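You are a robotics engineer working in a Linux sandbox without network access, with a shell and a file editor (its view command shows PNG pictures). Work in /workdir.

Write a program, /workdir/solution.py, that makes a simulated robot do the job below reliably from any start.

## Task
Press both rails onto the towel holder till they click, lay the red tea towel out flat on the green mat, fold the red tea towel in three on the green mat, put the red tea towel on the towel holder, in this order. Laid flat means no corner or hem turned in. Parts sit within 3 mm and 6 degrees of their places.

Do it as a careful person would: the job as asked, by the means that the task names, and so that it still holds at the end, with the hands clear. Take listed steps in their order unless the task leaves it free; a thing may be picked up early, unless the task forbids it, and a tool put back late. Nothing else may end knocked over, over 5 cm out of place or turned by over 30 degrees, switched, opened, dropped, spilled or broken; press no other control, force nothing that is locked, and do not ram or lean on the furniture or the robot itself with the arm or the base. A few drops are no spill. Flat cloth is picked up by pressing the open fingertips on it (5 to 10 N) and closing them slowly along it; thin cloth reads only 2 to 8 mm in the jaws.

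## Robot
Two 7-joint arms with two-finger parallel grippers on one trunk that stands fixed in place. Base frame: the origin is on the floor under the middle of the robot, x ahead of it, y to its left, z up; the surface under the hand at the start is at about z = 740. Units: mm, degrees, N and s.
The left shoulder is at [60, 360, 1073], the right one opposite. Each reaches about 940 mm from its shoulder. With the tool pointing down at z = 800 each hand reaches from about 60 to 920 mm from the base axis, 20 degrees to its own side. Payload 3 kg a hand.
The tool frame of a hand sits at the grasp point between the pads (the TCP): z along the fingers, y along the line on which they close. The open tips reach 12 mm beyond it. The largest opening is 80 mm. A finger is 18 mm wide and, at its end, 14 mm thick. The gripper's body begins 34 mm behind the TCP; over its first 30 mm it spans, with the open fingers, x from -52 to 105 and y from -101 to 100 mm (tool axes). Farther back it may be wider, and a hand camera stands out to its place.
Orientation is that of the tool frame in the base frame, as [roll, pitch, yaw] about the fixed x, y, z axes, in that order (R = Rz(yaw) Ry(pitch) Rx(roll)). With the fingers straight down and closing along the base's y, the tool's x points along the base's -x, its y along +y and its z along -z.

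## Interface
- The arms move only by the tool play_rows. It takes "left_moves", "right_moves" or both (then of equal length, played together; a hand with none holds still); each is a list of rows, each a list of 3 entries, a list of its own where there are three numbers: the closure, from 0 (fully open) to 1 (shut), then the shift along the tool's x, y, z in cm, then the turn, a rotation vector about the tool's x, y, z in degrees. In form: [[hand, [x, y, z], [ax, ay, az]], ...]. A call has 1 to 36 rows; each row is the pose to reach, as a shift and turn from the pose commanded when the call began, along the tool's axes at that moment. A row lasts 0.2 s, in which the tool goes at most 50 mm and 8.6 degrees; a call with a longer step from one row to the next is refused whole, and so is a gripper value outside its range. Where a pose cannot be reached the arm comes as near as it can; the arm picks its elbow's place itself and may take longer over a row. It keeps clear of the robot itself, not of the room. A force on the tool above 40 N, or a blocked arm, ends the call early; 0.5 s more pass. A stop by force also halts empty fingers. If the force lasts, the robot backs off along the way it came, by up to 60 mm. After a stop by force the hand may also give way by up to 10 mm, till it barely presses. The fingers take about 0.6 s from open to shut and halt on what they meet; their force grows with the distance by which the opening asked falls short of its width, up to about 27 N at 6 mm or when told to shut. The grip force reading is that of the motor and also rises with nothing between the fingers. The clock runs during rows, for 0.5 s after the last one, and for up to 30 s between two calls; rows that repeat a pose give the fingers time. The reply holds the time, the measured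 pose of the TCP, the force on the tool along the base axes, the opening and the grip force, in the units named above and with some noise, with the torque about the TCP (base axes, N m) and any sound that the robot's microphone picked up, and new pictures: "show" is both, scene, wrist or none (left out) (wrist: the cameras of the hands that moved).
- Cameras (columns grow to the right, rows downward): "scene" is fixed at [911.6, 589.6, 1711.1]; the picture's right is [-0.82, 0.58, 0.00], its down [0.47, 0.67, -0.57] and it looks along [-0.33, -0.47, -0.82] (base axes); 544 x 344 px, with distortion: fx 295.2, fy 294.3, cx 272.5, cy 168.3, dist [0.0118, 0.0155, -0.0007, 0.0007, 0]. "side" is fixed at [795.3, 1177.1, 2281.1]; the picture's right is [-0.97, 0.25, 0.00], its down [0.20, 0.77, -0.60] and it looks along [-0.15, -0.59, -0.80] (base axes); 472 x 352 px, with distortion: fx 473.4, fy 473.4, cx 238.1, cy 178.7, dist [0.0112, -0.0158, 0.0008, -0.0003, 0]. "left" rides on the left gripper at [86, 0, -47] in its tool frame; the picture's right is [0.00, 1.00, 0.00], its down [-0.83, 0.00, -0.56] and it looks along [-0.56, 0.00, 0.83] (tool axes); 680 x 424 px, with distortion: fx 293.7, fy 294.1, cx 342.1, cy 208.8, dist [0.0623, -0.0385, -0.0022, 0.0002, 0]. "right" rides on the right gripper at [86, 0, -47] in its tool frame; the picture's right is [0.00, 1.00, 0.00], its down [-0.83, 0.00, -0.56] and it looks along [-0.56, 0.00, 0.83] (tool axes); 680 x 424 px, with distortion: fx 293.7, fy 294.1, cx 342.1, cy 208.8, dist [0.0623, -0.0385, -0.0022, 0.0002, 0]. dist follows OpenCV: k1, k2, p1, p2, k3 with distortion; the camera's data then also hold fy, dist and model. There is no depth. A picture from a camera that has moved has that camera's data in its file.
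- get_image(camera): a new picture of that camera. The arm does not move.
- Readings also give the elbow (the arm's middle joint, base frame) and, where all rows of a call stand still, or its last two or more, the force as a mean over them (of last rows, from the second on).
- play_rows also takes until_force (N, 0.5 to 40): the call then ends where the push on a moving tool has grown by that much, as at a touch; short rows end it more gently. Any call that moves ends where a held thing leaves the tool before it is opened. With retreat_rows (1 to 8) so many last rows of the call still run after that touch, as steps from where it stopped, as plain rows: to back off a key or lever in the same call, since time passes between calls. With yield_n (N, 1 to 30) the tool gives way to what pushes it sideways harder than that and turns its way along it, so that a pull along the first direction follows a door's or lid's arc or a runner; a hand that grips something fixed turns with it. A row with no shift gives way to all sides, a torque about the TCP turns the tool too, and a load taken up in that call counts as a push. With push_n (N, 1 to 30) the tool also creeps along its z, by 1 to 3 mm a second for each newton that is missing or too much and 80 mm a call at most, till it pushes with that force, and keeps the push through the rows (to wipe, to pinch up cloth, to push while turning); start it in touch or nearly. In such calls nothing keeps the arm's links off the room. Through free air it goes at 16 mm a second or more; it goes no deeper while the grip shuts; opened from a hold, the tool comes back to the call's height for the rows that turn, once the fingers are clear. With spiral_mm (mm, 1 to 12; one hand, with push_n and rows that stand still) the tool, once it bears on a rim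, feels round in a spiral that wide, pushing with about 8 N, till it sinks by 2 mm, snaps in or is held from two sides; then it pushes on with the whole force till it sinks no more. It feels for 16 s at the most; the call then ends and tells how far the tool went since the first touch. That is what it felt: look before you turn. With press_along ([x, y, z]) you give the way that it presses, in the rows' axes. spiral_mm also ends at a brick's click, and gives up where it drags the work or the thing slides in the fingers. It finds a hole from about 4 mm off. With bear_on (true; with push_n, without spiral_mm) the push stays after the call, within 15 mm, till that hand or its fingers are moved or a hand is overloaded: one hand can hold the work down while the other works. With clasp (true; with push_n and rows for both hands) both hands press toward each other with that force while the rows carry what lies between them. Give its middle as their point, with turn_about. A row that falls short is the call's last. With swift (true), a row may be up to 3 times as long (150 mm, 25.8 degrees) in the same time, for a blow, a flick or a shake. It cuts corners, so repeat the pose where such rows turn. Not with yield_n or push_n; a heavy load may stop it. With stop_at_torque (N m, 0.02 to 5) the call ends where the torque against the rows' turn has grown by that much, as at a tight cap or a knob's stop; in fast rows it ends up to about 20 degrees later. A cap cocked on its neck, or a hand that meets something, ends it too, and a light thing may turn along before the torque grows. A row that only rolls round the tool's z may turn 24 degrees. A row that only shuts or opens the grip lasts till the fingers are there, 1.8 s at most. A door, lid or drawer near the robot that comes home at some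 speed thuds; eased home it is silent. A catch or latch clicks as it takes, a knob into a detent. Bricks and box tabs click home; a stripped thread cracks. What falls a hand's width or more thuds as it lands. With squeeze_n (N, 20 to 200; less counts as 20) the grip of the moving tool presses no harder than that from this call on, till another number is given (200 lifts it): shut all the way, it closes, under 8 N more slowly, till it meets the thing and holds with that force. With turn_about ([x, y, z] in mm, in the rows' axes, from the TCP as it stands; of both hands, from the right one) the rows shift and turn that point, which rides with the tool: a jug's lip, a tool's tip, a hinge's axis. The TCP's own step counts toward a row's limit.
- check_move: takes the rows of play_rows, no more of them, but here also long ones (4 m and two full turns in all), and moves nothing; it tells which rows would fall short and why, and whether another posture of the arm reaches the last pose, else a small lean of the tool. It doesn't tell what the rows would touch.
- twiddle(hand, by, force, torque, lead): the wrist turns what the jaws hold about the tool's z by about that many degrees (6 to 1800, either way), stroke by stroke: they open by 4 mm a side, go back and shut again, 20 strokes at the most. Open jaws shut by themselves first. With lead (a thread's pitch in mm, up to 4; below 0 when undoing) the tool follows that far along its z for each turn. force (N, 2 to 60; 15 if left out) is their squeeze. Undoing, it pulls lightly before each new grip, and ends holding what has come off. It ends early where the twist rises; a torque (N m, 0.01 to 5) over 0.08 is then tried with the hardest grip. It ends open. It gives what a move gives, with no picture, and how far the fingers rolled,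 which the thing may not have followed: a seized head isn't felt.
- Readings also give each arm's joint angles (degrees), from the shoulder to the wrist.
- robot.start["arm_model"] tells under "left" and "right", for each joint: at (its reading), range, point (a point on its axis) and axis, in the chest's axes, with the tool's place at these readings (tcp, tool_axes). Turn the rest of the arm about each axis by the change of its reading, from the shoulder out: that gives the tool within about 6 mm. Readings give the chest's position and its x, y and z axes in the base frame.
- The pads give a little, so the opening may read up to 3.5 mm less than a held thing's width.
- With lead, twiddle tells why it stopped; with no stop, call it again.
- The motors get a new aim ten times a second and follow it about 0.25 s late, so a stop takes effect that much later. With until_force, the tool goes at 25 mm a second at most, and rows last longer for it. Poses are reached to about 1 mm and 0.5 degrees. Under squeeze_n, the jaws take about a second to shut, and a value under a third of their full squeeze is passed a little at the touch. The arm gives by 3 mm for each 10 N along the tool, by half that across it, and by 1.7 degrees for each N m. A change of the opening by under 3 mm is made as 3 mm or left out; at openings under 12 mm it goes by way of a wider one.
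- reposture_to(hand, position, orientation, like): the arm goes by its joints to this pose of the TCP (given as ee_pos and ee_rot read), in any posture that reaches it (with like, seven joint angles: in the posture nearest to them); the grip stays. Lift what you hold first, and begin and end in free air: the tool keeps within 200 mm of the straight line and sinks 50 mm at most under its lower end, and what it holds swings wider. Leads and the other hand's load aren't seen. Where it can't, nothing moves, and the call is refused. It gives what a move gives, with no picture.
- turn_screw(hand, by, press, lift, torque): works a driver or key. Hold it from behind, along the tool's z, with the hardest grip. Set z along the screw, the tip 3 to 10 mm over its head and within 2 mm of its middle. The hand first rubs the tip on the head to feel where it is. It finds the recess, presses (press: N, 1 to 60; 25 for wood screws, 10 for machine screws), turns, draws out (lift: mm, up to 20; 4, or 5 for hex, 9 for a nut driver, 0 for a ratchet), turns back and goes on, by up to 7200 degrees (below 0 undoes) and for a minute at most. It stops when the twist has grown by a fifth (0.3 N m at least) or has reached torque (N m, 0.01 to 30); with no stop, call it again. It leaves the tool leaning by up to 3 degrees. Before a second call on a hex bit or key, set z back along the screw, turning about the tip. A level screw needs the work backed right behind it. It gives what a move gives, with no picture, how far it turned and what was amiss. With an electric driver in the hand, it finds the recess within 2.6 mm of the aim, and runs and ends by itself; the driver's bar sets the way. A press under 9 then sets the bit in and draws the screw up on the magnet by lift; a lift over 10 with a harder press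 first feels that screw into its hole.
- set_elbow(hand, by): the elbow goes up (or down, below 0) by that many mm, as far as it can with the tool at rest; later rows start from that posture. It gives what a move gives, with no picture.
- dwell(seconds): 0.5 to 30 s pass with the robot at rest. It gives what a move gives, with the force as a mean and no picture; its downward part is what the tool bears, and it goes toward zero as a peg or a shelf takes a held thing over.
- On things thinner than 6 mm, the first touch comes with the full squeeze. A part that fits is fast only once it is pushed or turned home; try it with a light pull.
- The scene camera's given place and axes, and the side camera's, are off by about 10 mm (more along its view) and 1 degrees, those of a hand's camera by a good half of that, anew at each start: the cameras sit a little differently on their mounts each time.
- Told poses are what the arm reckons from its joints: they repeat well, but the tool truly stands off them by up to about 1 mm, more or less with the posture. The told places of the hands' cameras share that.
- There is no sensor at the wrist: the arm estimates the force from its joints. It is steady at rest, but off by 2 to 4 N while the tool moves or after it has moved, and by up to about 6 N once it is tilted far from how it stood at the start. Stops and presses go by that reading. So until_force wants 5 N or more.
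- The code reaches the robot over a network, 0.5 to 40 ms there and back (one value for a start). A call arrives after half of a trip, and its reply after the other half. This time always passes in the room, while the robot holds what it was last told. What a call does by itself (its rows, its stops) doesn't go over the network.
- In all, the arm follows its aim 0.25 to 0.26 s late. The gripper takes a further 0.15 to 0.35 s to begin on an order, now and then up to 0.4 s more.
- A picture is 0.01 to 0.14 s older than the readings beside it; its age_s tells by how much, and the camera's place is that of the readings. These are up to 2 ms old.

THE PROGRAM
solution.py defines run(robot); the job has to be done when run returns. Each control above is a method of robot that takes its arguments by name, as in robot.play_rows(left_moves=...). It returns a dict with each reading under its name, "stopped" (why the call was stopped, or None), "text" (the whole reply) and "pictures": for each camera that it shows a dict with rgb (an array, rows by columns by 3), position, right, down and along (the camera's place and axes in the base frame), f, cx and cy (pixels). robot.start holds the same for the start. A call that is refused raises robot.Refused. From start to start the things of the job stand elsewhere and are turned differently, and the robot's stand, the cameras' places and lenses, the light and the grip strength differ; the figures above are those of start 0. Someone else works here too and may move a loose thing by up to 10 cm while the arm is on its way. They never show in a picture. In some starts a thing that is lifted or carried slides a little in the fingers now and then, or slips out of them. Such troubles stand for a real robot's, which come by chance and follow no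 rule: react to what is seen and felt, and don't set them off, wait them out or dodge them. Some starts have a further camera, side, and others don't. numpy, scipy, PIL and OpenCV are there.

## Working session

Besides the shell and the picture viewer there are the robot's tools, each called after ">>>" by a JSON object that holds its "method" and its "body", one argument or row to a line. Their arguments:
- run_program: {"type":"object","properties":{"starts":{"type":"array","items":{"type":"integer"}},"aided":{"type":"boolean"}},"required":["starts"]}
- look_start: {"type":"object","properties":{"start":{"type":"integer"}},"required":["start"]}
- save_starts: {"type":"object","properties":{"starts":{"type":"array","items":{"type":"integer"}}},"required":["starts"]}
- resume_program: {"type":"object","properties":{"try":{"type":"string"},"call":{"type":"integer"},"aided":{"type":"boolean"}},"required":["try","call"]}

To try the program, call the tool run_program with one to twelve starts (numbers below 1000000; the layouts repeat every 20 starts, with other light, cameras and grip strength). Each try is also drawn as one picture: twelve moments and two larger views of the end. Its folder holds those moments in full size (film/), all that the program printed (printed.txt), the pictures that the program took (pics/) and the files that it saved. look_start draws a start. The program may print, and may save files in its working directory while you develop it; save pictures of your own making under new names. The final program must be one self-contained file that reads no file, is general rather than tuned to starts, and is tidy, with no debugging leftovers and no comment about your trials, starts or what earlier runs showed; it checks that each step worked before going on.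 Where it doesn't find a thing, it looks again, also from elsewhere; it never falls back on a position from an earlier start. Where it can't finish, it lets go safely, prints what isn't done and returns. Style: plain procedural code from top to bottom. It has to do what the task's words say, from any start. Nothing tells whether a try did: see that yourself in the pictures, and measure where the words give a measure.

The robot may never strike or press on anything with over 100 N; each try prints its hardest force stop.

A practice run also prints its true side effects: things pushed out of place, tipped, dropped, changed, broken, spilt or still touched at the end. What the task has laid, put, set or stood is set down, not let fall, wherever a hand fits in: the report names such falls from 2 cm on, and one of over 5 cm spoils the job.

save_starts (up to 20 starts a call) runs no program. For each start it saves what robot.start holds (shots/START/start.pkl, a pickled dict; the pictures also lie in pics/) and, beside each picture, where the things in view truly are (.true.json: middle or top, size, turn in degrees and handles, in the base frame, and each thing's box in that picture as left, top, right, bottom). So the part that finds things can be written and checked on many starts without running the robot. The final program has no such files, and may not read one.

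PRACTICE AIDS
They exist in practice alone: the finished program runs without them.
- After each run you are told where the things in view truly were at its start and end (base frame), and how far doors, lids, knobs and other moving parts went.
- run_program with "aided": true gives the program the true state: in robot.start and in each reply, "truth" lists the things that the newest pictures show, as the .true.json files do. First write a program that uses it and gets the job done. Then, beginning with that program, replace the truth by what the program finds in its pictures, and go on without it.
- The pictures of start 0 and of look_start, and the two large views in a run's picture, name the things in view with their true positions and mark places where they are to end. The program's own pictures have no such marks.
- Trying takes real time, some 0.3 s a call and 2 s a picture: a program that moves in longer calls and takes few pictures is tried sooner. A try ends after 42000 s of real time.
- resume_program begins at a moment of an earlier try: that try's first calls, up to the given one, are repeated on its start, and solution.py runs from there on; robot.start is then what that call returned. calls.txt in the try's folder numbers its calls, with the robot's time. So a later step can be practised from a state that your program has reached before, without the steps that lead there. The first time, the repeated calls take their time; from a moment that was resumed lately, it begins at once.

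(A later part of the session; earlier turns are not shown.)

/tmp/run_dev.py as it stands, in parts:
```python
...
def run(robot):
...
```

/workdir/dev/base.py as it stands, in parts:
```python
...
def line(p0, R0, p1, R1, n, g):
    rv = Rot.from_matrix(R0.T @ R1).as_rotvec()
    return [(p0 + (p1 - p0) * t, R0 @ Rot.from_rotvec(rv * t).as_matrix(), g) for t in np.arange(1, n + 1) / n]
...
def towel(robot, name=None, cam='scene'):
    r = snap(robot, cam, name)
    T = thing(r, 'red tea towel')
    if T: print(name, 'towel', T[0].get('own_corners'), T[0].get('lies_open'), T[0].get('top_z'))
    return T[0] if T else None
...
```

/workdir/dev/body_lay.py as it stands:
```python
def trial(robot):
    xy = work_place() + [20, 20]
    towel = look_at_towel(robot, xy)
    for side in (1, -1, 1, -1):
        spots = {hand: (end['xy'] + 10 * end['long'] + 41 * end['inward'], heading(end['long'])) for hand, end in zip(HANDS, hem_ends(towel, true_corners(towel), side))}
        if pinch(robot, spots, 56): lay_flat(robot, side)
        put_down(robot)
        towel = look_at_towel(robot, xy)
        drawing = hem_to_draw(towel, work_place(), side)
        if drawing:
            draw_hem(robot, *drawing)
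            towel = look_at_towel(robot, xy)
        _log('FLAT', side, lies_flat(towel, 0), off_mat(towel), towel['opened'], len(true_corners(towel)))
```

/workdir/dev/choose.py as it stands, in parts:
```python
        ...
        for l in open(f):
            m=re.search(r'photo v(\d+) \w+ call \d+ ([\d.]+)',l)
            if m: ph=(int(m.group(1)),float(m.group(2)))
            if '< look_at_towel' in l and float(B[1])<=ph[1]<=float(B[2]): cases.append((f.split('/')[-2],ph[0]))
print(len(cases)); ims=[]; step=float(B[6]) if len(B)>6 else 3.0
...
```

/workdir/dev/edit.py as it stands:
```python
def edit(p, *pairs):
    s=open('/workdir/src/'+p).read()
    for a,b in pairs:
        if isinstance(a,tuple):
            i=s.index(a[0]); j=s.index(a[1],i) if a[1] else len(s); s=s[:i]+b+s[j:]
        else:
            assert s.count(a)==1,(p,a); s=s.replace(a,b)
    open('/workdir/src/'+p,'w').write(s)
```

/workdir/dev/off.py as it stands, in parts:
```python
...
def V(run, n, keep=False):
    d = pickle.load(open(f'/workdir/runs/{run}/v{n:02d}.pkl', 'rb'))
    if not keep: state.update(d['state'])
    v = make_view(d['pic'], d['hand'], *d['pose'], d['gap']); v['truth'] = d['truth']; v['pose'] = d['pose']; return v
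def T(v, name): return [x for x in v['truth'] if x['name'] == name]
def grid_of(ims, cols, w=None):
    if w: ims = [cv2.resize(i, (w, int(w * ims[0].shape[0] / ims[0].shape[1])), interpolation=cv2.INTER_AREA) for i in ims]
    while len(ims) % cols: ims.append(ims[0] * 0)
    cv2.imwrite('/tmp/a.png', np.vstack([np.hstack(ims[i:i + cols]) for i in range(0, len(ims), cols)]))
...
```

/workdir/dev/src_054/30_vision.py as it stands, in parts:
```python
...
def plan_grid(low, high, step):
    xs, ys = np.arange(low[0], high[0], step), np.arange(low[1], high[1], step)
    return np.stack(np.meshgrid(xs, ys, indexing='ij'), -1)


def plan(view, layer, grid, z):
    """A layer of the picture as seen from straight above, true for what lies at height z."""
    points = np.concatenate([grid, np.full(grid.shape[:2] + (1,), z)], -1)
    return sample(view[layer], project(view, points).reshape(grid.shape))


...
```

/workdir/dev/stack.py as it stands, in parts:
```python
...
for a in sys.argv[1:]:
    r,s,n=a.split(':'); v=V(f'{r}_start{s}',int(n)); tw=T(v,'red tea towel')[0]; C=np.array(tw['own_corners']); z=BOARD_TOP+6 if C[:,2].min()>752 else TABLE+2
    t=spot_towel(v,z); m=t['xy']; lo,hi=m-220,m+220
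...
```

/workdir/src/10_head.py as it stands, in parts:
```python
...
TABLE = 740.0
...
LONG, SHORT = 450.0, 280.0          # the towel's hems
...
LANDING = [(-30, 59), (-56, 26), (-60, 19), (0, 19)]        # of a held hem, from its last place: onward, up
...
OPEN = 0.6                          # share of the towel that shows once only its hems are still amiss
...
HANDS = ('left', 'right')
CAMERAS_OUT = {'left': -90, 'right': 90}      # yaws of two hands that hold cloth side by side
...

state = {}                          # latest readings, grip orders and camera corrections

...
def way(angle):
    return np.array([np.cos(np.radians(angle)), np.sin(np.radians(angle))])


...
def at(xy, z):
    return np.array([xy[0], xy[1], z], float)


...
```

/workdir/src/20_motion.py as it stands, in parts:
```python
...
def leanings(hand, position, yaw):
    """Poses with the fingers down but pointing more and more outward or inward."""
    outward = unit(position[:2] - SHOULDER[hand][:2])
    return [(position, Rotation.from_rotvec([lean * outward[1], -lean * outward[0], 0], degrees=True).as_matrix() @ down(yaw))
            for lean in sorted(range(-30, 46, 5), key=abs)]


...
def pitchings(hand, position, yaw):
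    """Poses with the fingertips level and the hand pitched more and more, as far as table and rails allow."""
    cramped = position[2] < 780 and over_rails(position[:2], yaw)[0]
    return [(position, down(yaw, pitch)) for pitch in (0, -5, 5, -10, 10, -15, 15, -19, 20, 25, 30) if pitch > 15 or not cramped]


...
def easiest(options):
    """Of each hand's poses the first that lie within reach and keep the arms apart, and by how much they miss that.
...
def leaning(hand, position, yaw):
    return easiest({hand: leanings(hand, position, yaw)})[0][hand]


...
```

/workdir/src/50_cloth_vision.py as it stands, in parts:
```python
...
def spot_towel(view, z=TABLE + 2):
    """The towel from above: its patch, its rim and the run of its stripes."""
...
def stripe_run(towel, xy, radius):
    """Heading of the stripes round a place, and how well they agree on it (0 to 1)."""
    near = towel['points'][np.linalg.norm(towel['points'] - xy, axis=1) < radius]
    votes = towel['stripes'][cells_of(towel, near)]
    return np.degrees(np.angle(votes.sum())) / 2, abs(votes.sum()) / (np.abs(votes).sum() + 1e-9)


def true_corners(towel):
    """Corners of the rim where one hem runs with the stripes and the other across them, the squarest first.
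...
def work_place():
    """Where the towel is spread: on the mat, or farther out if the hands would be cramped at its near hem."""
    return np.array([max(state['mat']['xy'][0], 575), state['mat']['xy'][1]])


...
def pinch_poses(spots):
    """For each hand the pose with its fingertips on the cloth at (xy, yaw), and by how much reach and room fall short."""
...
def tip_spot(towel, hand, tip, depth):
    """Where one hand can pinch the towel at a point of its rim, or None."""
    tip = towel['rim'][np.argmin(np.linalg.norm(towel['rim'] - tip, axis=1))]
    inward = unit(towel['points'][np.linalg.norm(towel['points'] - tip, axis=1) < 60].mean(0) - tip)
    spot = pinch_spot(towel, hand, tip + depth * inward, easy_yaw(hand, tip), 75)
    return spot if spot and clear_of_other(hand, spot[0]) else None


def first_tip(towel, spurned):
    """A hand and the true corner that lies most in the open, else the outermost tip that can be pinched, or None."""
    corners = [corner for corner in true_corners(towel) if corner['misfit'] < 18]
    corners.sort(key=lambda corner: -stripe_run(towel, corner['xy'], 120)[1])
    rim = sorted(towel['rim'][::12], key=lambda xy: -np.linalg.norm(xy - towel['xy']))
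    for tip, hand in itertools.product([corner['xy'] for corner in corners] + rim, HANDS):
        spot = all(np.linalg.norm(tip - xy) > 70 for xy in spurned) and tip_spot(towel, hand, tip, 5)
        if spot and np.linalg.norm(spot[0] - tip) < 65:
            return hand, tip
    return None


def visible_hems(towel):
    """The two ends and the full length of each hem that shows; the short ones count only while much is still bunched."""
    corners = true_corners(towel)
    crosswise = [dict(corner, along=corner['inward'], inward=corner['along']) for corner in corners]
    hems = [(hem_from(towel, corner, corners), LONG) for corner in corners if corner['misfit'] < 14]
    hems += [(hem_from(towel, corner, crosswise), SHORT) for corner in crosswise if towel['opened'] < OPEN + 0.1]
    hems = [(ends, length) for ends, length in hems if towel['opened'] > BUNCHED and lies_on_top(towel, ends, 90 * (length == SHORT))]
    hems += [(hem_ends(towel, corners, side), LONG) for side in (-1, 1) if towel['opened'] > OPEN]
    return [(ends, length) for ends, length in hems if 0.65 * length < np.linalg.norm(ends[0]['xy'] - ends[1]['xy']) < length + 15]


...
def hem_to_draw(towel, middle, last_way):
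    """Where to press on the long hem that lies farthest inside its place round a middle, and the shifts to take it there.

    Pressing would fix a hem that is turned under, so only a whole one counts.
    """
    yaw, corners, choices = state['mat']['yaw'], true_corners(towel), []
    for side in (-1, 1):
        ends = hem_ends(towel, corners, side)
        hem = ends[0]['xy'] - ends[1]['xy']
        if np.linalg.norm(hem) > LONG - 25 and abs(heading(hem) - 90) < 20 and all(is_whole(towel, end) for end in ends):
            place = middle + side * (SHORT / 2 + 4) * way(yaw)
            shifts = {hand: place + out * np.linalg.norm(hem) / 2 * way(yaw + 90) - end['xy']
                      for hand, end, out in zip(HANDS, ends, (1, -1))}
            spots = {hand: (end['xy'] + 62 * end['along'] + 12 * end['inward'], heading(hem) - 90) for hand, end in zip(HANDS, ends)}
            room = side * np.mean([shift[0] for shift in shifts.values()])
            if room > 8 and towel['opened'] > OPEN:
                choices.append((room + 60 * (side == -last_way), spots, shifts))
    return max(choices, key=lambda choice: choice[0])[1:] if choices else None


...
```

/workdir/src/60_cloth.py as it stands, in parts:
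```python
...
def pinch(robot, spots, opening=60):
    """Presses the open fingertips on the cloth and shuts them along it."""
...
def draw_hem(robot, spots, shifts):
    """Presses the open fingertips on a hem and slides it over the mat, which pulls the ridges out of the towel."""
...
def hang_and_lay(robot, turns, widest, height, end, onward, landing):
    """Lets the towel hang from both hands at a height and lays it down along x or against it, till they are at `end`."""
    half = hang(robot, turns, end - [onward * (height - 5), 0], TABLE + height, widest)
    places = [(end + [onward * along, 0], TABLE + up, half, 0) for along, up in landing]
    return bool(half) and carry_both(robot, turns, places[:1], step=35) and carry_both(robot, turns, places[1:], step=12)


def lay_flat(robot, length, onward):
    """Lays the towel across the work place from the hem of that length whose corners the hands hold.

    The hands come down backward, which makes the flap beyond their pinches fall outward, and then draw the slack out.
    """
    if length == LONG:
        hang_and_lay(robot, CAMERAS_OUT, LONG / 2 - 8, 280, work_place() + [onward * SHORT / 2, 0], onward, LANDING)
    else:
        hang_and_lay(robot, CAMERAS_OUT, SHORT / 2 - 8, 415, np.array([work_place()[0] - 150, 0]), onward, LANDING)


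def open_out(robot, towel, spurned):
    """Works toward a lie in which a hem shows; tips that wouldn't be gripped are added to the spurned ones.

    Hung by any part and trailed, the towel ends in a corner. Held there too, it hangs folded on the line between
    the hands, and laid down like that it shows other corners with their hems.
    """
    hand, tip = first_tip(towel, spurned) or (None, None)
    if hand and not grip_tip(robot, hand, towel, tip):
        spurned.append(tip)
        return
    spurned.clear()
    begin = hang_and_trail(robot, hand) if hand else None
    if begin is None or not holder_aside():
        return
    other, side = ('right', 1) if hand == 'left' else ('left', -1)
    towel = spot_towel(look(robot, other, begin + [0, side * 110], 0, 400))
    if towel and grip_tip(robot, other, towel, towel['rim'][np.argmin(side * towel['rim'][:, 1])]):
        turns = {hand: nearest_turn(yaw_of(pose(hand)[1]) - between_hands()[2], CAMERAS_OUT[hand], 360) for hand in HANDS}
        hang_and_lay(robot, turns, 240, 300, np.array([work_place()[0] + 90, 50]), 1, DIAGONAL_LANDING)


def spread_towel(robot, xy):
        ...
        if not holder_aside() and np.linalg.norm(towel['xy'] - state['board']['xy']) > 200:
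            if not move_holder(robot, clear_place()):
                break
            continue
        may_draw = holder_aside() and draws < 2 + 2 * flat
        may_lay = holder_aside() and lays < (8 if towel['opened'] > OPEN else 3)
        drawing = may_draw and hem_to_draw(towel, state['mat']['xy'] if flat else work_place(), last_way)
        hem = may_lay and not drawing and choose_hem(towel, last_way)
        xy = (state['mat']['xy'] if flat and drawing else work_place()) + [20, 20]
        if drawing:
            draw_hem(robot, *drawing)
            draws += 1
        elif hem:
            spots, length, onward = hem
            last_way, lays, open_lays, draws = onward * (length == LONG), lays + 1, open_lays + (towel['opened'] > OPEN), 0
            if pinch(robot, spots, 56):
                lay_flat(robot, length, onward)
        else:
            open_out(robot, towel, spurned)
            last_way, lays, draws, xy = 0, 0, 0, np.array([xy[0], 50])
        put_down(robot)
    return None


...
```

View /tmp/a.png

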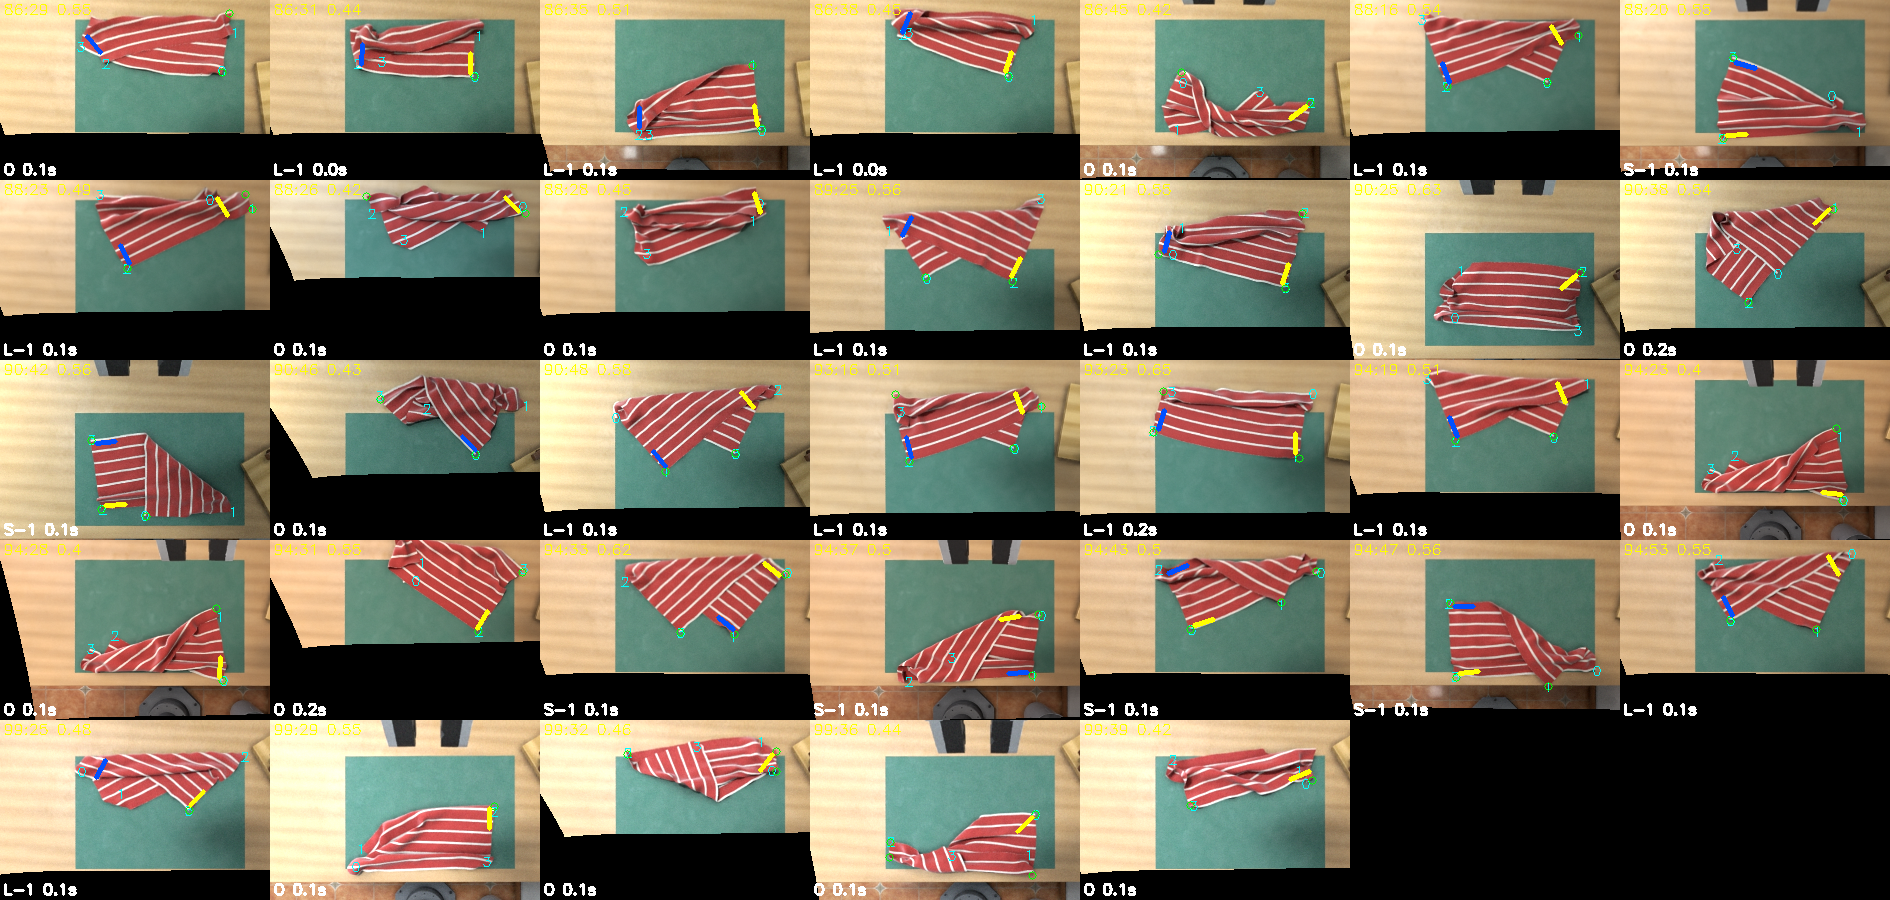

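```bash
cd /workdir; cat > /tmp/e.py <<'E'
exec(open('dev/edit.py').read())
edit('50_cloth_vision.py', ("for corner in corners if corner['misfit'] < 14]", "for corner in corners if corner['misfit'] < 18]"))
edit('60_cloth.py',
 (("def lay_flat(", "def open_out("), '''def lay_flat(robot, length, onward, y):
    """Lays the towel across the work place, at that y, from the hem of that length whose corners the hands hold.

    The hands come down backward, which makes the flap beyond their pinches fall outward, and then draw the slack out.
    """
    end = np.array([work_place()[0] + onward * SHORT / 2, y])
    hang_and_lay(robot, CAMERAS_OUT, length / 2 - 8, 280 if length == LONG else 415, end, onward, LANDING)


'''),
 ("""            if pinch(robot, spots, 56):
                lay_flat(robot, length, onward)
""", """            y = work_place()[1] if length == LONG and towel['opened'] > OPEN else max(work_place()[1], 0)
            xy[1] = y + 20
            if pinch(robot, spots, 56):
                lay_flat(robot, length, onward, y)
"""),
 ("""        xy = (state['mat']['xy'] if flat and drawing else work_place()) + [20, 20]
        if drawing:
            draw_hem(robot, *drawing)
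            draws += 1
""", """        xy = work_place() + [20, 20]
        if drawing:
            draw_hem(robot, *drawing)
            draws, xy = draws + 1, towel['xy']
"""))
edit('50_cloth_vision.py',
 ("""            place = middle + side * (SHORT / 2 + 4) * way(yaw)
""", """            place = middle + side * (SHORT / 2 + 4) * way(yaw)
            place[1] = np.clip(place[1], *np.mean([end['xy'][1] for end in ends]) + [-30, 30])
"""))
E
python3 /tmp/e.py; cat > /tmp/d.py <<'E'
exec(open('/workdir/dev/off.py').read())
v=V('054_start86',22); state['rails']=[]
for xn,xf in ((430,630),(470,680),(560,740)):
    print(xn,xf,'right end',[(y,int(pinch_poses({'left':(np.array([xn,y]),0),'right':(np.array([xf,y]),180)})[1])) for y in (-100,-150,-200,-250,-300)],
      'left end',[(y,int(pinch_poses({'left':(np.array([xf,y]),-180),'right':(np.array([xn,y]),0)})[1])) for y in (100,150,200,250,300)])
for xn,xf in ((405,750),(450,800),(450,840)):
    print(xn,xf,'long',[(y,int(pinch_poses({'left':(np.array([xn,y]),0),'right':(np.array([xf,y]),180)})[1])) for y in (-60,-100,-140)],[(y,int(pinch_poses({'left':(np.array([xf,y]),-180),'right':(np.array([xn,y]),0)})[1])) for y in (100,140,180)])
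for x in (845,890):
  for y in (0,45):
    for z in (1155,1170):
        p,m=easiest({h:leanings(h,at((x,y+s*130),z),CAMERAS_OUT[h]) for h,s in zip(HANDS,(1,-1))}); print(x,y,z,'miss %.0f'%m,[int(np.degrees(np.arccos(-p[h][1][2,2]))) for h in HANDS])
for x in (435,375):
    p,m=easiest({h:pitchings(h,at((x,s*95),759),CAMERAS_OUT[h]) for h,s in zip(HANDS,(1,-1))}); print(x,'miss %.0f'%m,[int(np.degrees(np.arccos(-p[h][1][2,2]))) for h in HANDS])
for y in (170,215): print(easiest({'right':leanings('right',at((570,y),1275),70)})[1], leaning('right',at((570,y),1275),70)[1][2,2])
E
python3 /tmp/d.py; python3 dev/choose.py 054,050 0.1 0.28 0 42 7
```

```text
430 630 right end [(-100, 0), (-150, 0), (-200, 0), (-250, 0), (-300, 0)] left end [(100, 0), (150, 0), (200, 0), (250, 0), (300, 0)]
470 680 right end [(-100, 0), (-150, 0), (-200, 0), (-250, 0), (-300, 0)] left end [(100, 0), (150, 0), (200, 0), (250, 0), (300, 0)]
560 740 right end [(-100, 42), (-150, 33), (-200, 29), (-250, 26), (-300, 38)] left end [(100, 42), (150, 33), (200, 29), (250, 26), (300, 38)]
405 750 long [(-60, 0), (-100, 0), (-140, 0)] [(100, 0), (140, 0), (180, 0)]
450 800 long [(-60, 0), (-100, 0), (-140, 0)] [(100, 0), (140, 0), (180, 0)]
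450 840 long [(-60, 0), (-100, 0), (-140, 0)] [(100, 0), (140, 0), (180, 0)]
845 0 1155 miss 0 [24, 24]
845 0 1170 miss 0 [24, 24]
845 45 1155 miss 0 [24, 29]
845 45 1170 miss 0 [24, 29]
890 0 1155 miss 0 [39, 39]
890 0 1170 miss 0 [39, 39]
890 45 1155 miss 0 [34, 45]
890 45 1170 miss 0 [34, 45]
435 miss 0 [0, 0]
375 miss 0 [5, 5]
0 -0.9396926207859082
0.006116784449091028 -0.9063077870366499
47
```

View /tmp/a.png

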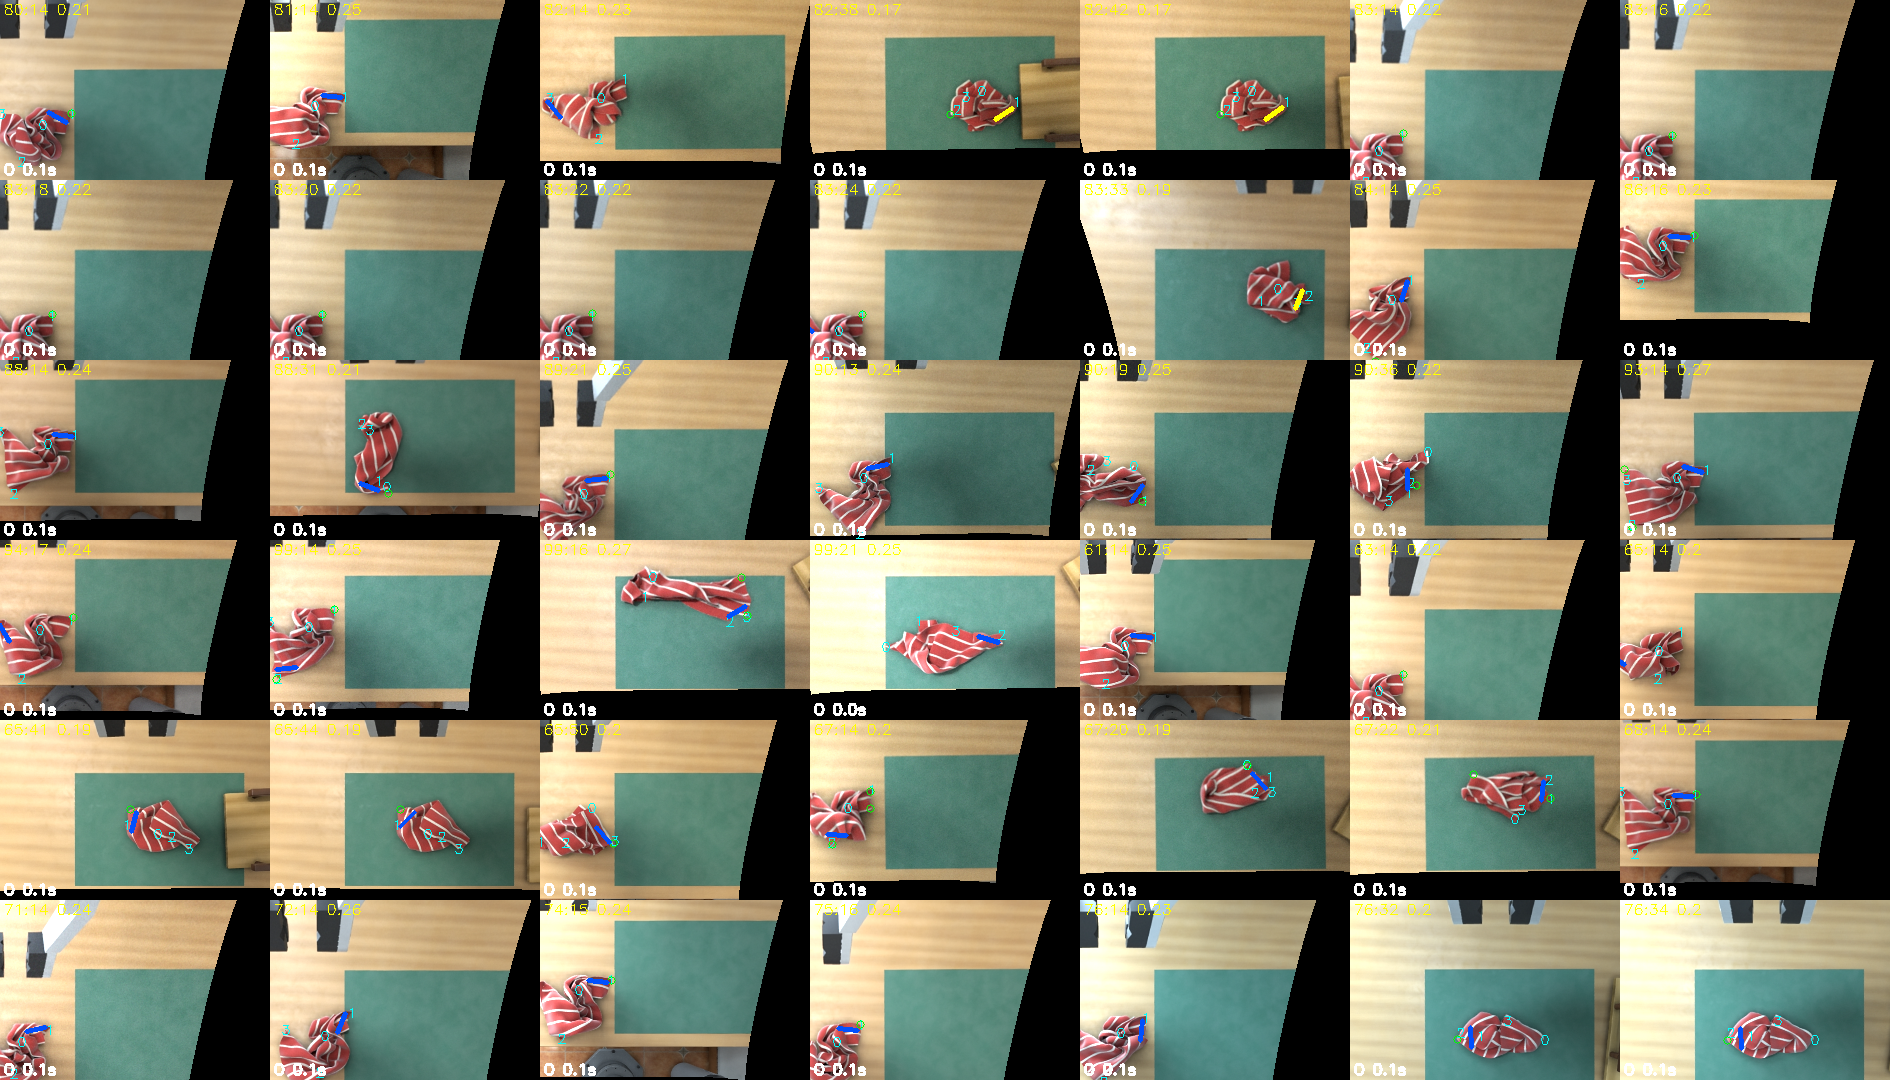

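```bash
cd /workdir; cat > /tmp/e.py <<'E'
exec(open('dev/edit.py').read())
edit('50_cloth_vision.py',
 (("def first_tip(", "def visible_hems("), '''def first_tip(towel, spurned):
    """A hand and the tip it can pinch that is likeliest a corner of one layer, going by its shape and stripes, or None."""
    rim = towel['rim']
    sharpness = np.linalg.norm(rim - (np.roll(rim, 22, 0) + np.roll(rim, -22, 0)) / 2, axis=1)
    tips = [(sharpness[k], rim[k]) for k in range(len(rim)) if sharpness[k] == np.roll(sharpness, 8 - k)[:17].max()]
    tips += [(45 - corner['misfit'] / 2, corner['xy']) for corner in true_corners(towel)]
    tips.sort(key=lambda tip: -tip[0] - 60 * stripe_run(towel, tip[1], 100)[1] - 0.1 * np.linalg.norm(tip[1] - towel['xy']))
    for (_, tip), hand in itertools.product(tips, HANDS):
        spot = all(np.linalg.norm(tip - xy) > 70 for xy in spurned) and tip_spot(towel, hand, tip, 5)
        if spot and np.linalg.norm(spot[0] - tip) < 70:
            return hand, tip
    return None


'''))
E
python3 /tmp/e.py; cat > /tmp/d.py <<'E'
exec(open('/workdir/dev/off.py').read())
ims=[]
for f in sorted(glob.glob('/workdir/runs/05[04]*/log.txt')):
    L=open(f).read(); i=L.find('< look_at_towel'); n=int(re.findall(r'photo v(\d+)',L[:i])[-1]); run=f.split('/')[-2]
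    v=V(run,n); t=spot_towel(v); C=np.array(T(v,'red tea towel')[0]['own_corners'])[:,:2]
    state['readings']={h+'_width':14 for h in HANDS}; state['opening']={h:14 for h in HANDS}
    g=first_tip(t,[]); s=g and tip_spot(t,g[0],g[1],5)
    lo,hi=t['xy']-150,t['xy']+150; v['f32']=np.asarray(v['rgb'],np.float32)
    im=np.ascontiguousarray(np.clip(np.nan_to_num(plan(v,'f32',plan_grid(lo,hi,1.3),TABLE+2))[::-1,::-1,::-1]*1.25,0,255).astype(np.uint8))[:228,:228].copy(); px=lambda p:(int((hi[1]-p[1])/1.3),int((hi[0]-p[0])/1.3))
    for k,c in enumerate(C): cv2.putText(im,str(k),(px(c)[0]-4,px(c)[1]+4),0,.5,(255,255,0),1)
    if s: cv2.line(im,px(s[0]-30*way(s[1]+90)),px(s[0]+30*way(s[1]+90)),(255,80,0) if g[0]=='left' else (0,255,255),3)
    cv2.putText(im,'%s %d,%d'%(run[-2:],*t['xy']),(3,14),0,.5,(0,0,0),1); ims.append(im)
grid_of(ims,8)
E
python3 /tmp/d.py
```

```text
(no output)
```

View /tmp/a.png

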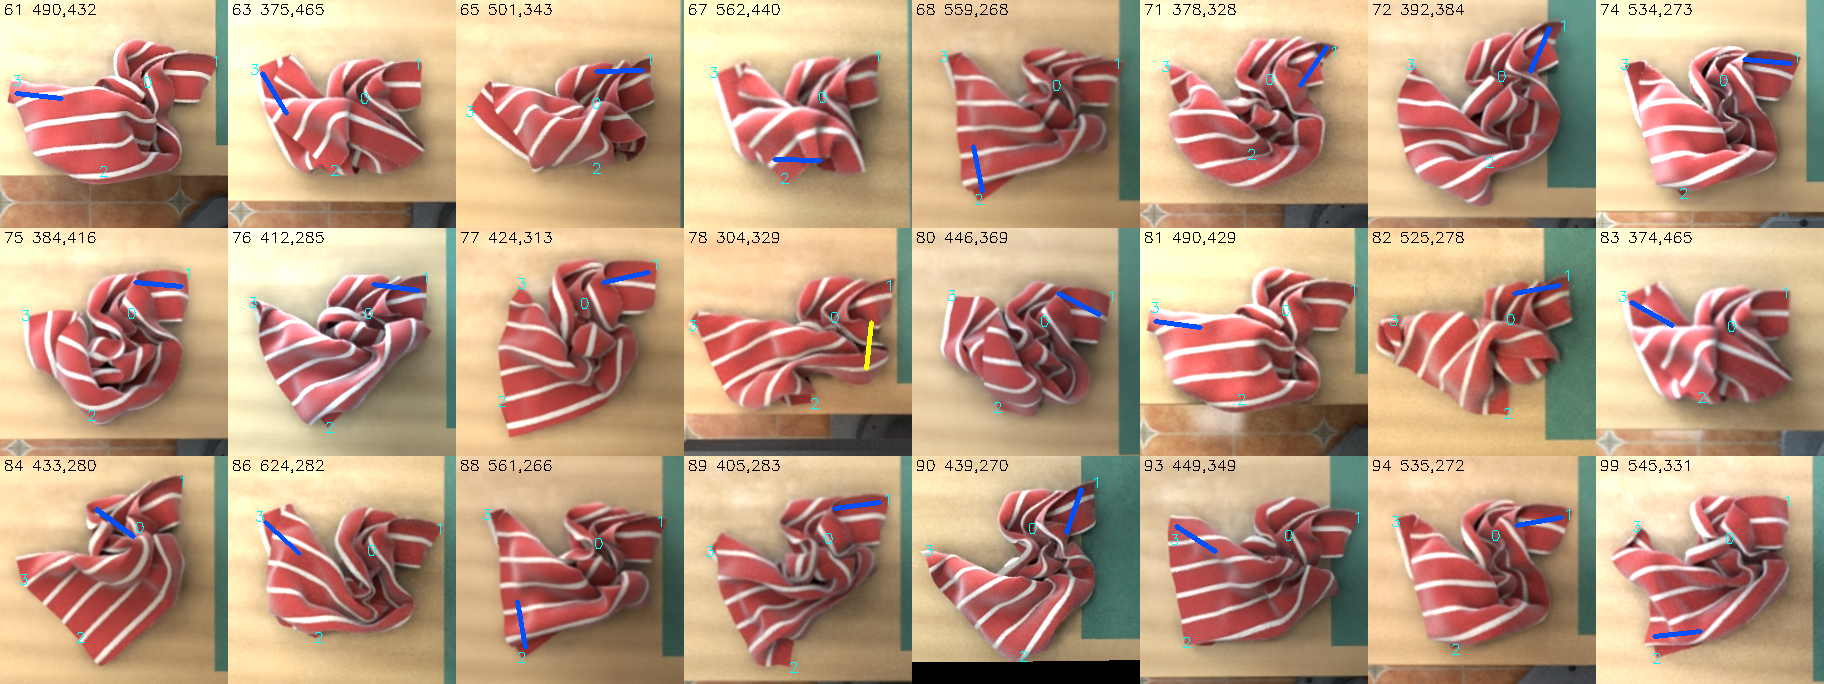

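```bash
cd /workdir; python3 - <<'E'
import glob,re,numpy as np
S={'left':np.array([60,360]),'right':np.array([60,-360])}
R=[]
for f in sorted(glob.glob('runs/0[345]*/log.txt')):
    L=open(f).read()
    for m in re.finditer(r'> pinch (.*?)\n(.*?)< pinch (\w+)',L,re.S):
        sp=re.findall(r'(left|right):\(\[([-\d.]+), ([-\d.]+)\] ([-\d.]+)\)',m.group(1))
        if not sp: continue
        d,h,yaw=min((np.linalg.norm(S[h]-[float(x),float(y)]),h,float(yaw)) for h,x,y,yaw in sp)
        st=re.findall(r'passed its limit at (\d+) N',m.group(2))
        if d<410: R.append((int(d),len(sp),h[0],int(yaw),'/'.join(st)+('N' if st else ''),m.group(3)[0]))
for r in sorted(R): print(*r,end=' | ')
E
```

```text
287 1 l -48 65N F | 300 1 l -53 59N F | 304 2 r 53  T | 305 2 r 90 64N F | 312 2 r 90 55N T | 318 2 r 63 76N F | 322 2 l -90 52N F | 322 2 l -88 48N F | 323 2 l -87 53N T | 325 2 l -89  T | 325 2 r 89 76/50N T | 327 2 l -88 52N T | 329 1 l -25 49N T | 331 1 l -9 58N T | 339 2 r 96 49N F | 340 1 l -72  T | 350 1 l -84  T | 350 1 l -48  T | 350 2 l -80  T | 351 2 r 90 51N T | 353 2 l -73  T | 357 1 l -83 50N T | 360 2 l -60  T | 363 1 l -84  T | 363 2 r 84  T | 366 2 l -72  F | 367 2 r 71 49N T | 367 2 r 91 57N F | 369 2 r 60  T | 369 2 r 93  T | 370 1 l -14  T | 372 1 l -8 46N T | 372 2 r 92  T | 373 1 l -13  T | 375 1 l -25  T | 378 1 l -31 56N T | 379 2 r 93 58N F | 380 1 l -23  T | 381 2 l -78  T | 382 1 l -24  T | 384 1 l -66  T | 385 1 l -70  T | 386 1 l 21  T | 387 1 l -17  T | 388 1 l 21  T | 390 1 l -49  T | 392 1 l -100  T | 392 1 l -18  T | 393 2 r 71  T | 394 2 l -65  T | 395 1 l -32  T | 400 1 l -123  T | 400 1 l -28  T | 400 2 r 60  T | 401 1 l -4  T | 402 2 r 90  T | 403 1 l -90 90N T | 404 1 l -57  T | 404 2 r 94  T | 405 1 l -108  T | 405 2 l -87  T | 406 1 l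 -90  T | 406 1 l -59  T | 406 1 l -26  T | 406 1 l -4 58N T | 406 2 r 79  T | 407 1 l 4  T | 408 2 r 66  T | 409 1 l -20  T | 
```

```bash
cd /workdir; python3 - <<'E'
import glob,re,numpy as np
for f in sorted(glob.glob('runs/0[45]*/log.txt')):
    L=open(f).read().splitlines(); J=open(f.replace('log','joints')).read().splitlines() if glob.glob(f.replace('log','joints')) else []
    for i,l in enumerate(L):
        m=re.search(r'! call (\d+) (\{.*?\}).*stopped in row (\d+) \((\w+) hand\).*passed its limit at (\d+) N',l)
        if m and int(m.group(5))>=50:
            ctx=[x for x in L[:i] if ' > ' in x][-1].split('>')[1][:80]
            print(f.split('/')[1],m.groups(),ctx)
            for j in J:
                if j.split()[1]==m.group(4)[0] and int(m.group(1))-2<=int(j.split()[0])<=int(m.group(1)): print('      ',j)
E
```

```text
045_start40 ('219', '{}', '5', 'left', '59')  pinch ({left:([358.3, 392.2] -53.6)})
       218 l [361, 389, 850] yaw -53 tilt 20 q [-108, 24, 101, 162, -55, 52, -11] elbow [102, 494, 1368] w 60.2
       219 l [361, 388, 757] yaw -53 tilt 19 q [-66, 30, 55, 156, -74, 45, 4] elbow [202, 516, 1323] w 60.2
045_start44 ('49', "{'push_n': 8}", '3', 'left', '65')  pinch ({left:([344.1, 316.4] -48.2)})
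       47 l [345, 315, 851] yaw -48 tilt 15 q [13, -9, -1, 168, -16, 35, -22] elbow [89, 355, 1398] w 60.1
       48 l [346, 314, 757] yaw -48 tilt 15 q [12, 14, -4, 163, -30, 17, -10] elbow [216, 333, 1359] w 60.2
       49 l [347, 313, 757] yaw -48 tilt 14 q [12, 14, -4, 163, -30, 16, -10] elbow [216, 334, 1359] w 60.1
045_start44 ('176', '{}', '1', 'left', '58')  pinch ({left:([465.6, 389.9] -4.4)})
       174 l [466, 390, 756] yaw -4 tilt 4 q [-135, -31, 141, 145, 53, 24, -46] elbow [250, 242, 1311] w 60.4
       175 l [466, 390, 755] yaw -4 tilt 4 q [-135, -31, 142, 145, 54, 24, -47] elbow [251, 243, 1311] w 4.7
       176 l [466, 390, 756] yaw -4 tilt 4 q [-135, -31, 141, 145, 54, 24, -47] elbow [250, 243, 1311] w 4.7
045_start44 ('201', "{'push_n': 8}", '5', 'left', '56')  pinch ({left:([434.1, 415.4] -31.9)})
       200 l [436, 415, 756] yaw -31 tilt 9 q [-62, 31, 45, 147, -62, 33, 8] elbow [213, 521, 1313] w 59.5
       201 l [436, 414, 755] yaw -32 tilt 9 q [-62, 32, 45, 146, -62, 33, 7] elbow [212, 522, 1312] w 40.6
045_start49 ('215', "{'push_n': 8}", '5', 'right', '55')  pinch ({left:([363.5, 100.6] -95.5) right:([369.5, -317.9] 90.5)} 56)
       213 r [370, -312, 850] yaw -269 tilt 30 q [6, -4, 12, 163, -45, 41, -32] elbow [115, -336, 1394] w 56.2
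       214 r [370, -312, 756] yaw -269 tilt 29 q [6, 18, 9, 156, -67, 35, -11] elbow [232, -331, 1349] w 56.2
       215 r [370, -312, 757] yaw -269 tilt 29 q [6, 18, 9, 156, -67, 35, -11] elbow [231, -331, 1350] w 2.2
045_start49 ('234', "{'push_n': 7}", '5', 'right', '58')  draw_hem ({left:([428.0, 64.9] -9.3) right:([375.5, -247.8] -9.3)} {left:[-92.0
       232 r [379, -248, 850] yaw -9 tilt 15 q [3, -2, 14, 158, 12, 38, 17] elbow [129, -336, 1391] w 60.3
       233 r [379, -248, 756] yaw -8 tilt 15 q [4, 18, 12, 156, 8, 20, 18] elbow [233, -330, 1348] w 60.3
       234 r [379, -248, 756] yaw -8 tilt 14 q [4, 18, 12, 156, 7, 20, 18] elbow [233, -329, 1348] w 60.3
045_start50 ('110', "{'push_n': 8}", '5', 'left', '90')  pinch ({left:([454.2, 445.9] -90.2)})
       108 l [454, 450, 850] yaw -90 tilt 15 q [-13, 4, -2, 151, 29, 32, -131] elbow [164, 387, 1381] w 60.3
       109 l [454, 448, 755] yaw -90 tilt 15 q [-16, 22, 4, 147, 43, 19, -144] elbow [250, 409, 1334] w 60.5
       110 l [454, 448, 754] yaw -90 tilt 14 q [-16, 22, 4, 147, 43, 19, -144] elbow [250, 409, 1334] w 16.8
045_start52 ('48', "{'push_n': 8}", '5', 'left', '50')  pinch ({left:([397.8, 476.7] -83.4)})
       46 l [397, 480, 850] yaw -83 tilt 19 q [25, -1, -49, 158, 33, 33, -137] elbow [131, 395, 1390] w 60.2
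       47 l [398, 481, 756] yaw -83 tilt 18 q [20, 25, -36, 150, 71, 35, -166] elbow [258, 341, 1332] w 60.2
       48 l [398, 481, 756] yaw -83 tilt 18 q [20, 25, -37, 150, 70, 35, -165] elbow [258, 340, 1332] w 34.6
045_start53 ('172', "{'push_n': 8}", '5', 'right', '58')  pinch ({left:([419.6, 204.1] -91.7) right:([409.1, -211.4] 93.1)} 56)
       170 r [409, -209, 850] yaw -266 tilt 14 q [41, 2, -16, 155, -25, 32, -45] elbow [142, -318, 1386] w 55.5
       171 r [409, -208, 756] yaw -267 tilt 15 q [41, 21, -16, 151, -30, 17, -37] elbow [216, -253, 1340] w 55.6
       172 r [409, -209, 756] yaw -267 tilt 15 q [41, 21, -16, 151, -30, 17, -38] elbow [216, -254, 1339] w 36.8
045_start58 ('156', '{}', '5', 'left', '52')  draw_hem ({left:([324.6, 95.8] 4.5) right:([350.4, -219.9] 4.5)} {left:[-34.6, 
       155 l [327, 96, 850] yaw 4 tilt 14 q [20, 2, 21, 154, 17, 36, 32] elbow [134, 300, 1386] w 60.2
       156 l [328, 96, 757] yaw 4 tilt 15 q [22, 21, 18, 151, 12, 20, 33] elbow [223, 265, 1339] w 60.2
045_start58 ('165', '{}', '5', 'right', '54')  draw_hem ({left:([323.8, 94.0] 4.5) right:([350.3, -221.1] 4.5)} {left:[-36.0, 
       164 r [354, -221, 850] yaw 4 tilt 20 q [11, -1, 12, 156, 10, 44, 11] elbow [131, -329, 1390] w 59.5
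       165 r [354, -220, 756] yaw 4 tilt 20 q [12, 18, 11, 154, 6, 27, 12] elbow [227, -309, 1349] w 59.5
050_start63 ('173', "{'push_n': 8}", '5', 'right', '53')  pinch ({left:([366.2, 255.4] -87.8) right:([367.7, -163.1] 91.0)} 56)
       171 r [368, -159, 853] yaw -269 tilt 14 q [1, 0, 34, 156, -22, 34, -36] elbow [129, -312, 1389] w 56.0
       172 r [367, -160, 759] yaw -268 tilt 15 q [4, 22, 26, 150, -53, 28, -12] elbow [244, -312, 1339] w 56.0
       173 r [368, -161, 756] yaw -268 tilt 14 q [4, 22, 25, 149, -54, 28, -11] elbow [247, -312, 1337] w 46.1
050_start63 ('278', "{'push_n': 8}", '3', 'right', '52')  pinch ({left:([364.7, 253.9] -90.0) right:([367.7, -163.1] 90.2)} 56)
       276 r [366, -161, 853] yaw -269 tilt 10 q [11, -1, 23, 158, -16, 30, -42] elbow [122, -315, 1390] w 55.8
       277 r [368, -161, 757] yaw -269 tilt 9 q [16, 20, 12, 152, -46, 18, -18] elbow [231, -293, 1343] w 55.8
       278 r [368, -161, 756] yaw -269 tilt 9 q [16, 20, 12, 152, -46, 18, -18] elbow [233, -292, 1342] w 55.8
050_start65 ('117', "{'push_n': 8}", '5', 'right', '57')  pinch ({left:([418.5, 157.9] -90.4) right:([414.0, -262.1] 91.7)} 56)
       115 r [414, -258, 853] yaw -268 tilt 20 q [8, 0, 12, 156, -34, 35, -41] elbow [140, -331, 1388] w 55.8
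       116 r [414, -258, 758] yaw -268 tilt 20 q [10, 20, 6, 150, -56, 26, -22] elbow [240, -319, 1343] w 55.8
       117 r [415, -259, 756] yaw -268 tilt 19 q [10, 20, 6, 150, -56, 26, -22] elbow [241, -320, 1342] w 43.6
050_start72 ('247', "{'push_n': 8}", '9', 'right', '52')  pinch ({left:([370.0, 255.4] -88.3) right:([358.0, -158.6] 77.8)} 56)
       245 r [359, -157, 852] yaw 77 tilt 10 q [5, -1, 31, 158, -12, 31, -31] elbow [120, -312, 1390] w 55.9
       246 r [358, -156, 758] yaw 78 tilt 9 q [9, 20, 20, 152, -45, 20, -6] elbow [237, -305, 1342] w 55.9
       247 r [358, -156, 756] yaw 77 tilt 9 q [9, 21, 19, 152, -46, 20, -5] elbow [239, -304, 1341] w 2.9
050_start76 ('230', "{'push_n': 8}", '4', 'right', '64')  pinch ({left:([368.0, 108.1] -91.2) right:([362.0, -313.4] 90.0)} 56)
       228 r [361, -307, 854] yaw 89 tilt 29 q [1, -6, 19, 164, -42, 41, -34] elbow [103, -332, 1396] w 56.2
       229 r [362, -307, 759] yaw 89 tilt 29 q [0, 17, 15, 156, -67, 36, -10] elbow [229, -338, 1352] w 56.2
       230 r [362, -309, 757] yaw 89 tilt 29 q [0, 18, 14, 156, -68, 36, -10] elbow [232, -339, 1350] w 56.2
050_start76 ('246', "{'push_n': 7}", '4', 'right', '56')  draw_hem ({left:([352.7, 61.0] -0.02) right:([353.0, -259.1] -0.02)} {left:[-16
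       244 r [356, -259, 853] yaw 0 tilt 15 q [1, -6, 17, 162, 10, 38, 9] elbow [106, -335, 1395] w 60.1
       245 r [356, -258, 758] yaw 0 tilt 15 q [2, 16, 14, 160, 2, 19, 14] elbow [224, -334, 1355] w 60.1
       246 r [356, -258, 756] yaw 0 tilt 15 q [3, 16, 13, 160, 1, 19, 15] elbow [225, -333, 1354] w 60.1
050_start76 ('252', "{'push_n': 7}", '5', 'right', '56')  draw_hem ({left:([352.2, 59.3] 0.03) right:([351.6, -260.6] 0.03)} {left:[-16.8
       250 r [355, -261, 852] yaw 0 tilt 14 q [2, -6, 16, 162, 10, 38, 10] elbow [106, -335, 1395] w 60.5
       251 r [355, -260, 758] yaw 0 tilt 14 q [3, 16, 13, 160, 2, 19, 14] elbow [222, -334, 1355] w 60.5
       252 r [355, -259, 756] yaw 0 tilt 14 q [3, 16, 13, 160, 1, 18, 14] elbow [224, -333, 1354] w 52.9
050_start76 ('258', "{'push_n': 8}", '5', 'right', '76')  pinch ({left:([383.0, 111.1] -92.8) right:([381.5, -307.4] 89.5)} 56)
       256 r [382, -302, 854] yaw 89 tilt 25 q [2, -4, 15, 162, -39, 37, -38] elbow [114, -337, 1394] w 56.5
       257 r [381, -302, 759] yaw 89 tilt 25 q [2, 17, 10, 155, -65, 31, -15] elbow [230, -339, 1351] w 56.5
       258 r [381, -304, 757] yaw 89 tilt 24 q [2, 18, 10, 155, -65, 30, -14] elbow [232, -339, 1350] w 46.8
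050_start76 ('259', '{}', '1', 'right', '50')  pinch ({left:([383.0, 111.1] -92.8) right:([381.5, -307.4] 89.5)} 56)
       257 r [381, -302, 759] yaw 89 tilt 25 q [2, 17, 10, 155, -65, 31, -15] elbow [230, -339, 1351] w 56.5
       258 r [381, -304, 757] yaw 89 tilt 24 q [2, 18, 10, 155, -65, 30, -14] elbow [232, -339, 1350] w 46.8
       259 r [381, -304, 757] yaw 89 tilt 24 q [2, 18, 10, 155, -66, 30, -14] elbow [233, -340, 1349] w 36.7
050_start78 ('59', "{'push_n': 8}", '6', 'left', '58')  pinch ({left:([372.5, 248.1] -9.8)})
       57 l [374, 249, 853] yaw -9 tilt 10 q [11, -4, 8, 162, 4, 33, 6] elbow [115, 337, 1394] w 55.6
       58 l [375, 248, 757] yaw -10 tilt 9 q [12, 17, 6, 159, -2, 14, 9] elbow [224, 316, 1352] w 55.6
       59 l [375, 248, 757] yaw -10 tilt 9 q [13, 17, 5, 159, -2, 14, 10] elbow [224, 315, 1352] w 33.8
050_start78 ('93', "{'push_n': 8}", '4', 'right', '76')  pinch ({left:([408.5, 63.6] -123.7) right:([348.5, -224.4] 63.6)} 56)
       91 r [351, -221, 853] yaw 63 tilt 14 q [8, -5, 21, 162, -12, 36, -25] elbow [103, -325, 1395] w 55.6
       92 r [350, -222, 758] yaw 63 tilt 15 q [9, 17, 13, 157, -38, 22, -5] elbow [223, -315, 1352] w 55.6
       93 r [350, -222, 757] yaw 63 tilt 14 q [9, 17, 12, 157, -39, 22, -4] elbow [225, -315, 1351] w 55.6
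050_start78 ('200', "{'push_n': 8}", '7', 'right', '51')  pinch ({left:([360.5, 158.1] -89.5) right:([377.0, -207.9] 90.3)} 56)
       198 r [377, -204, 853] yaw -269 tilt 14 q [-7, -3, 37, 159, -22, 32, -41] elbow [118, -318, 1392] w 55.9
       199 r [377, -205, 758] yaw -269 tilt 15 q [-6, 21, 28, 152, -60, 28, -12] elbow [246, -340, 1341] w 55.9
       200 r [377, -205, 757] yaw -269 tilt 14 q [-6, 22, 28, 152, -59, 28, -13] elbow [247, -342, 1340] w 21.1Traceback (most recent call last):
  File "<stdin>", line 7, in <module>
IndexError: list index out of range
```

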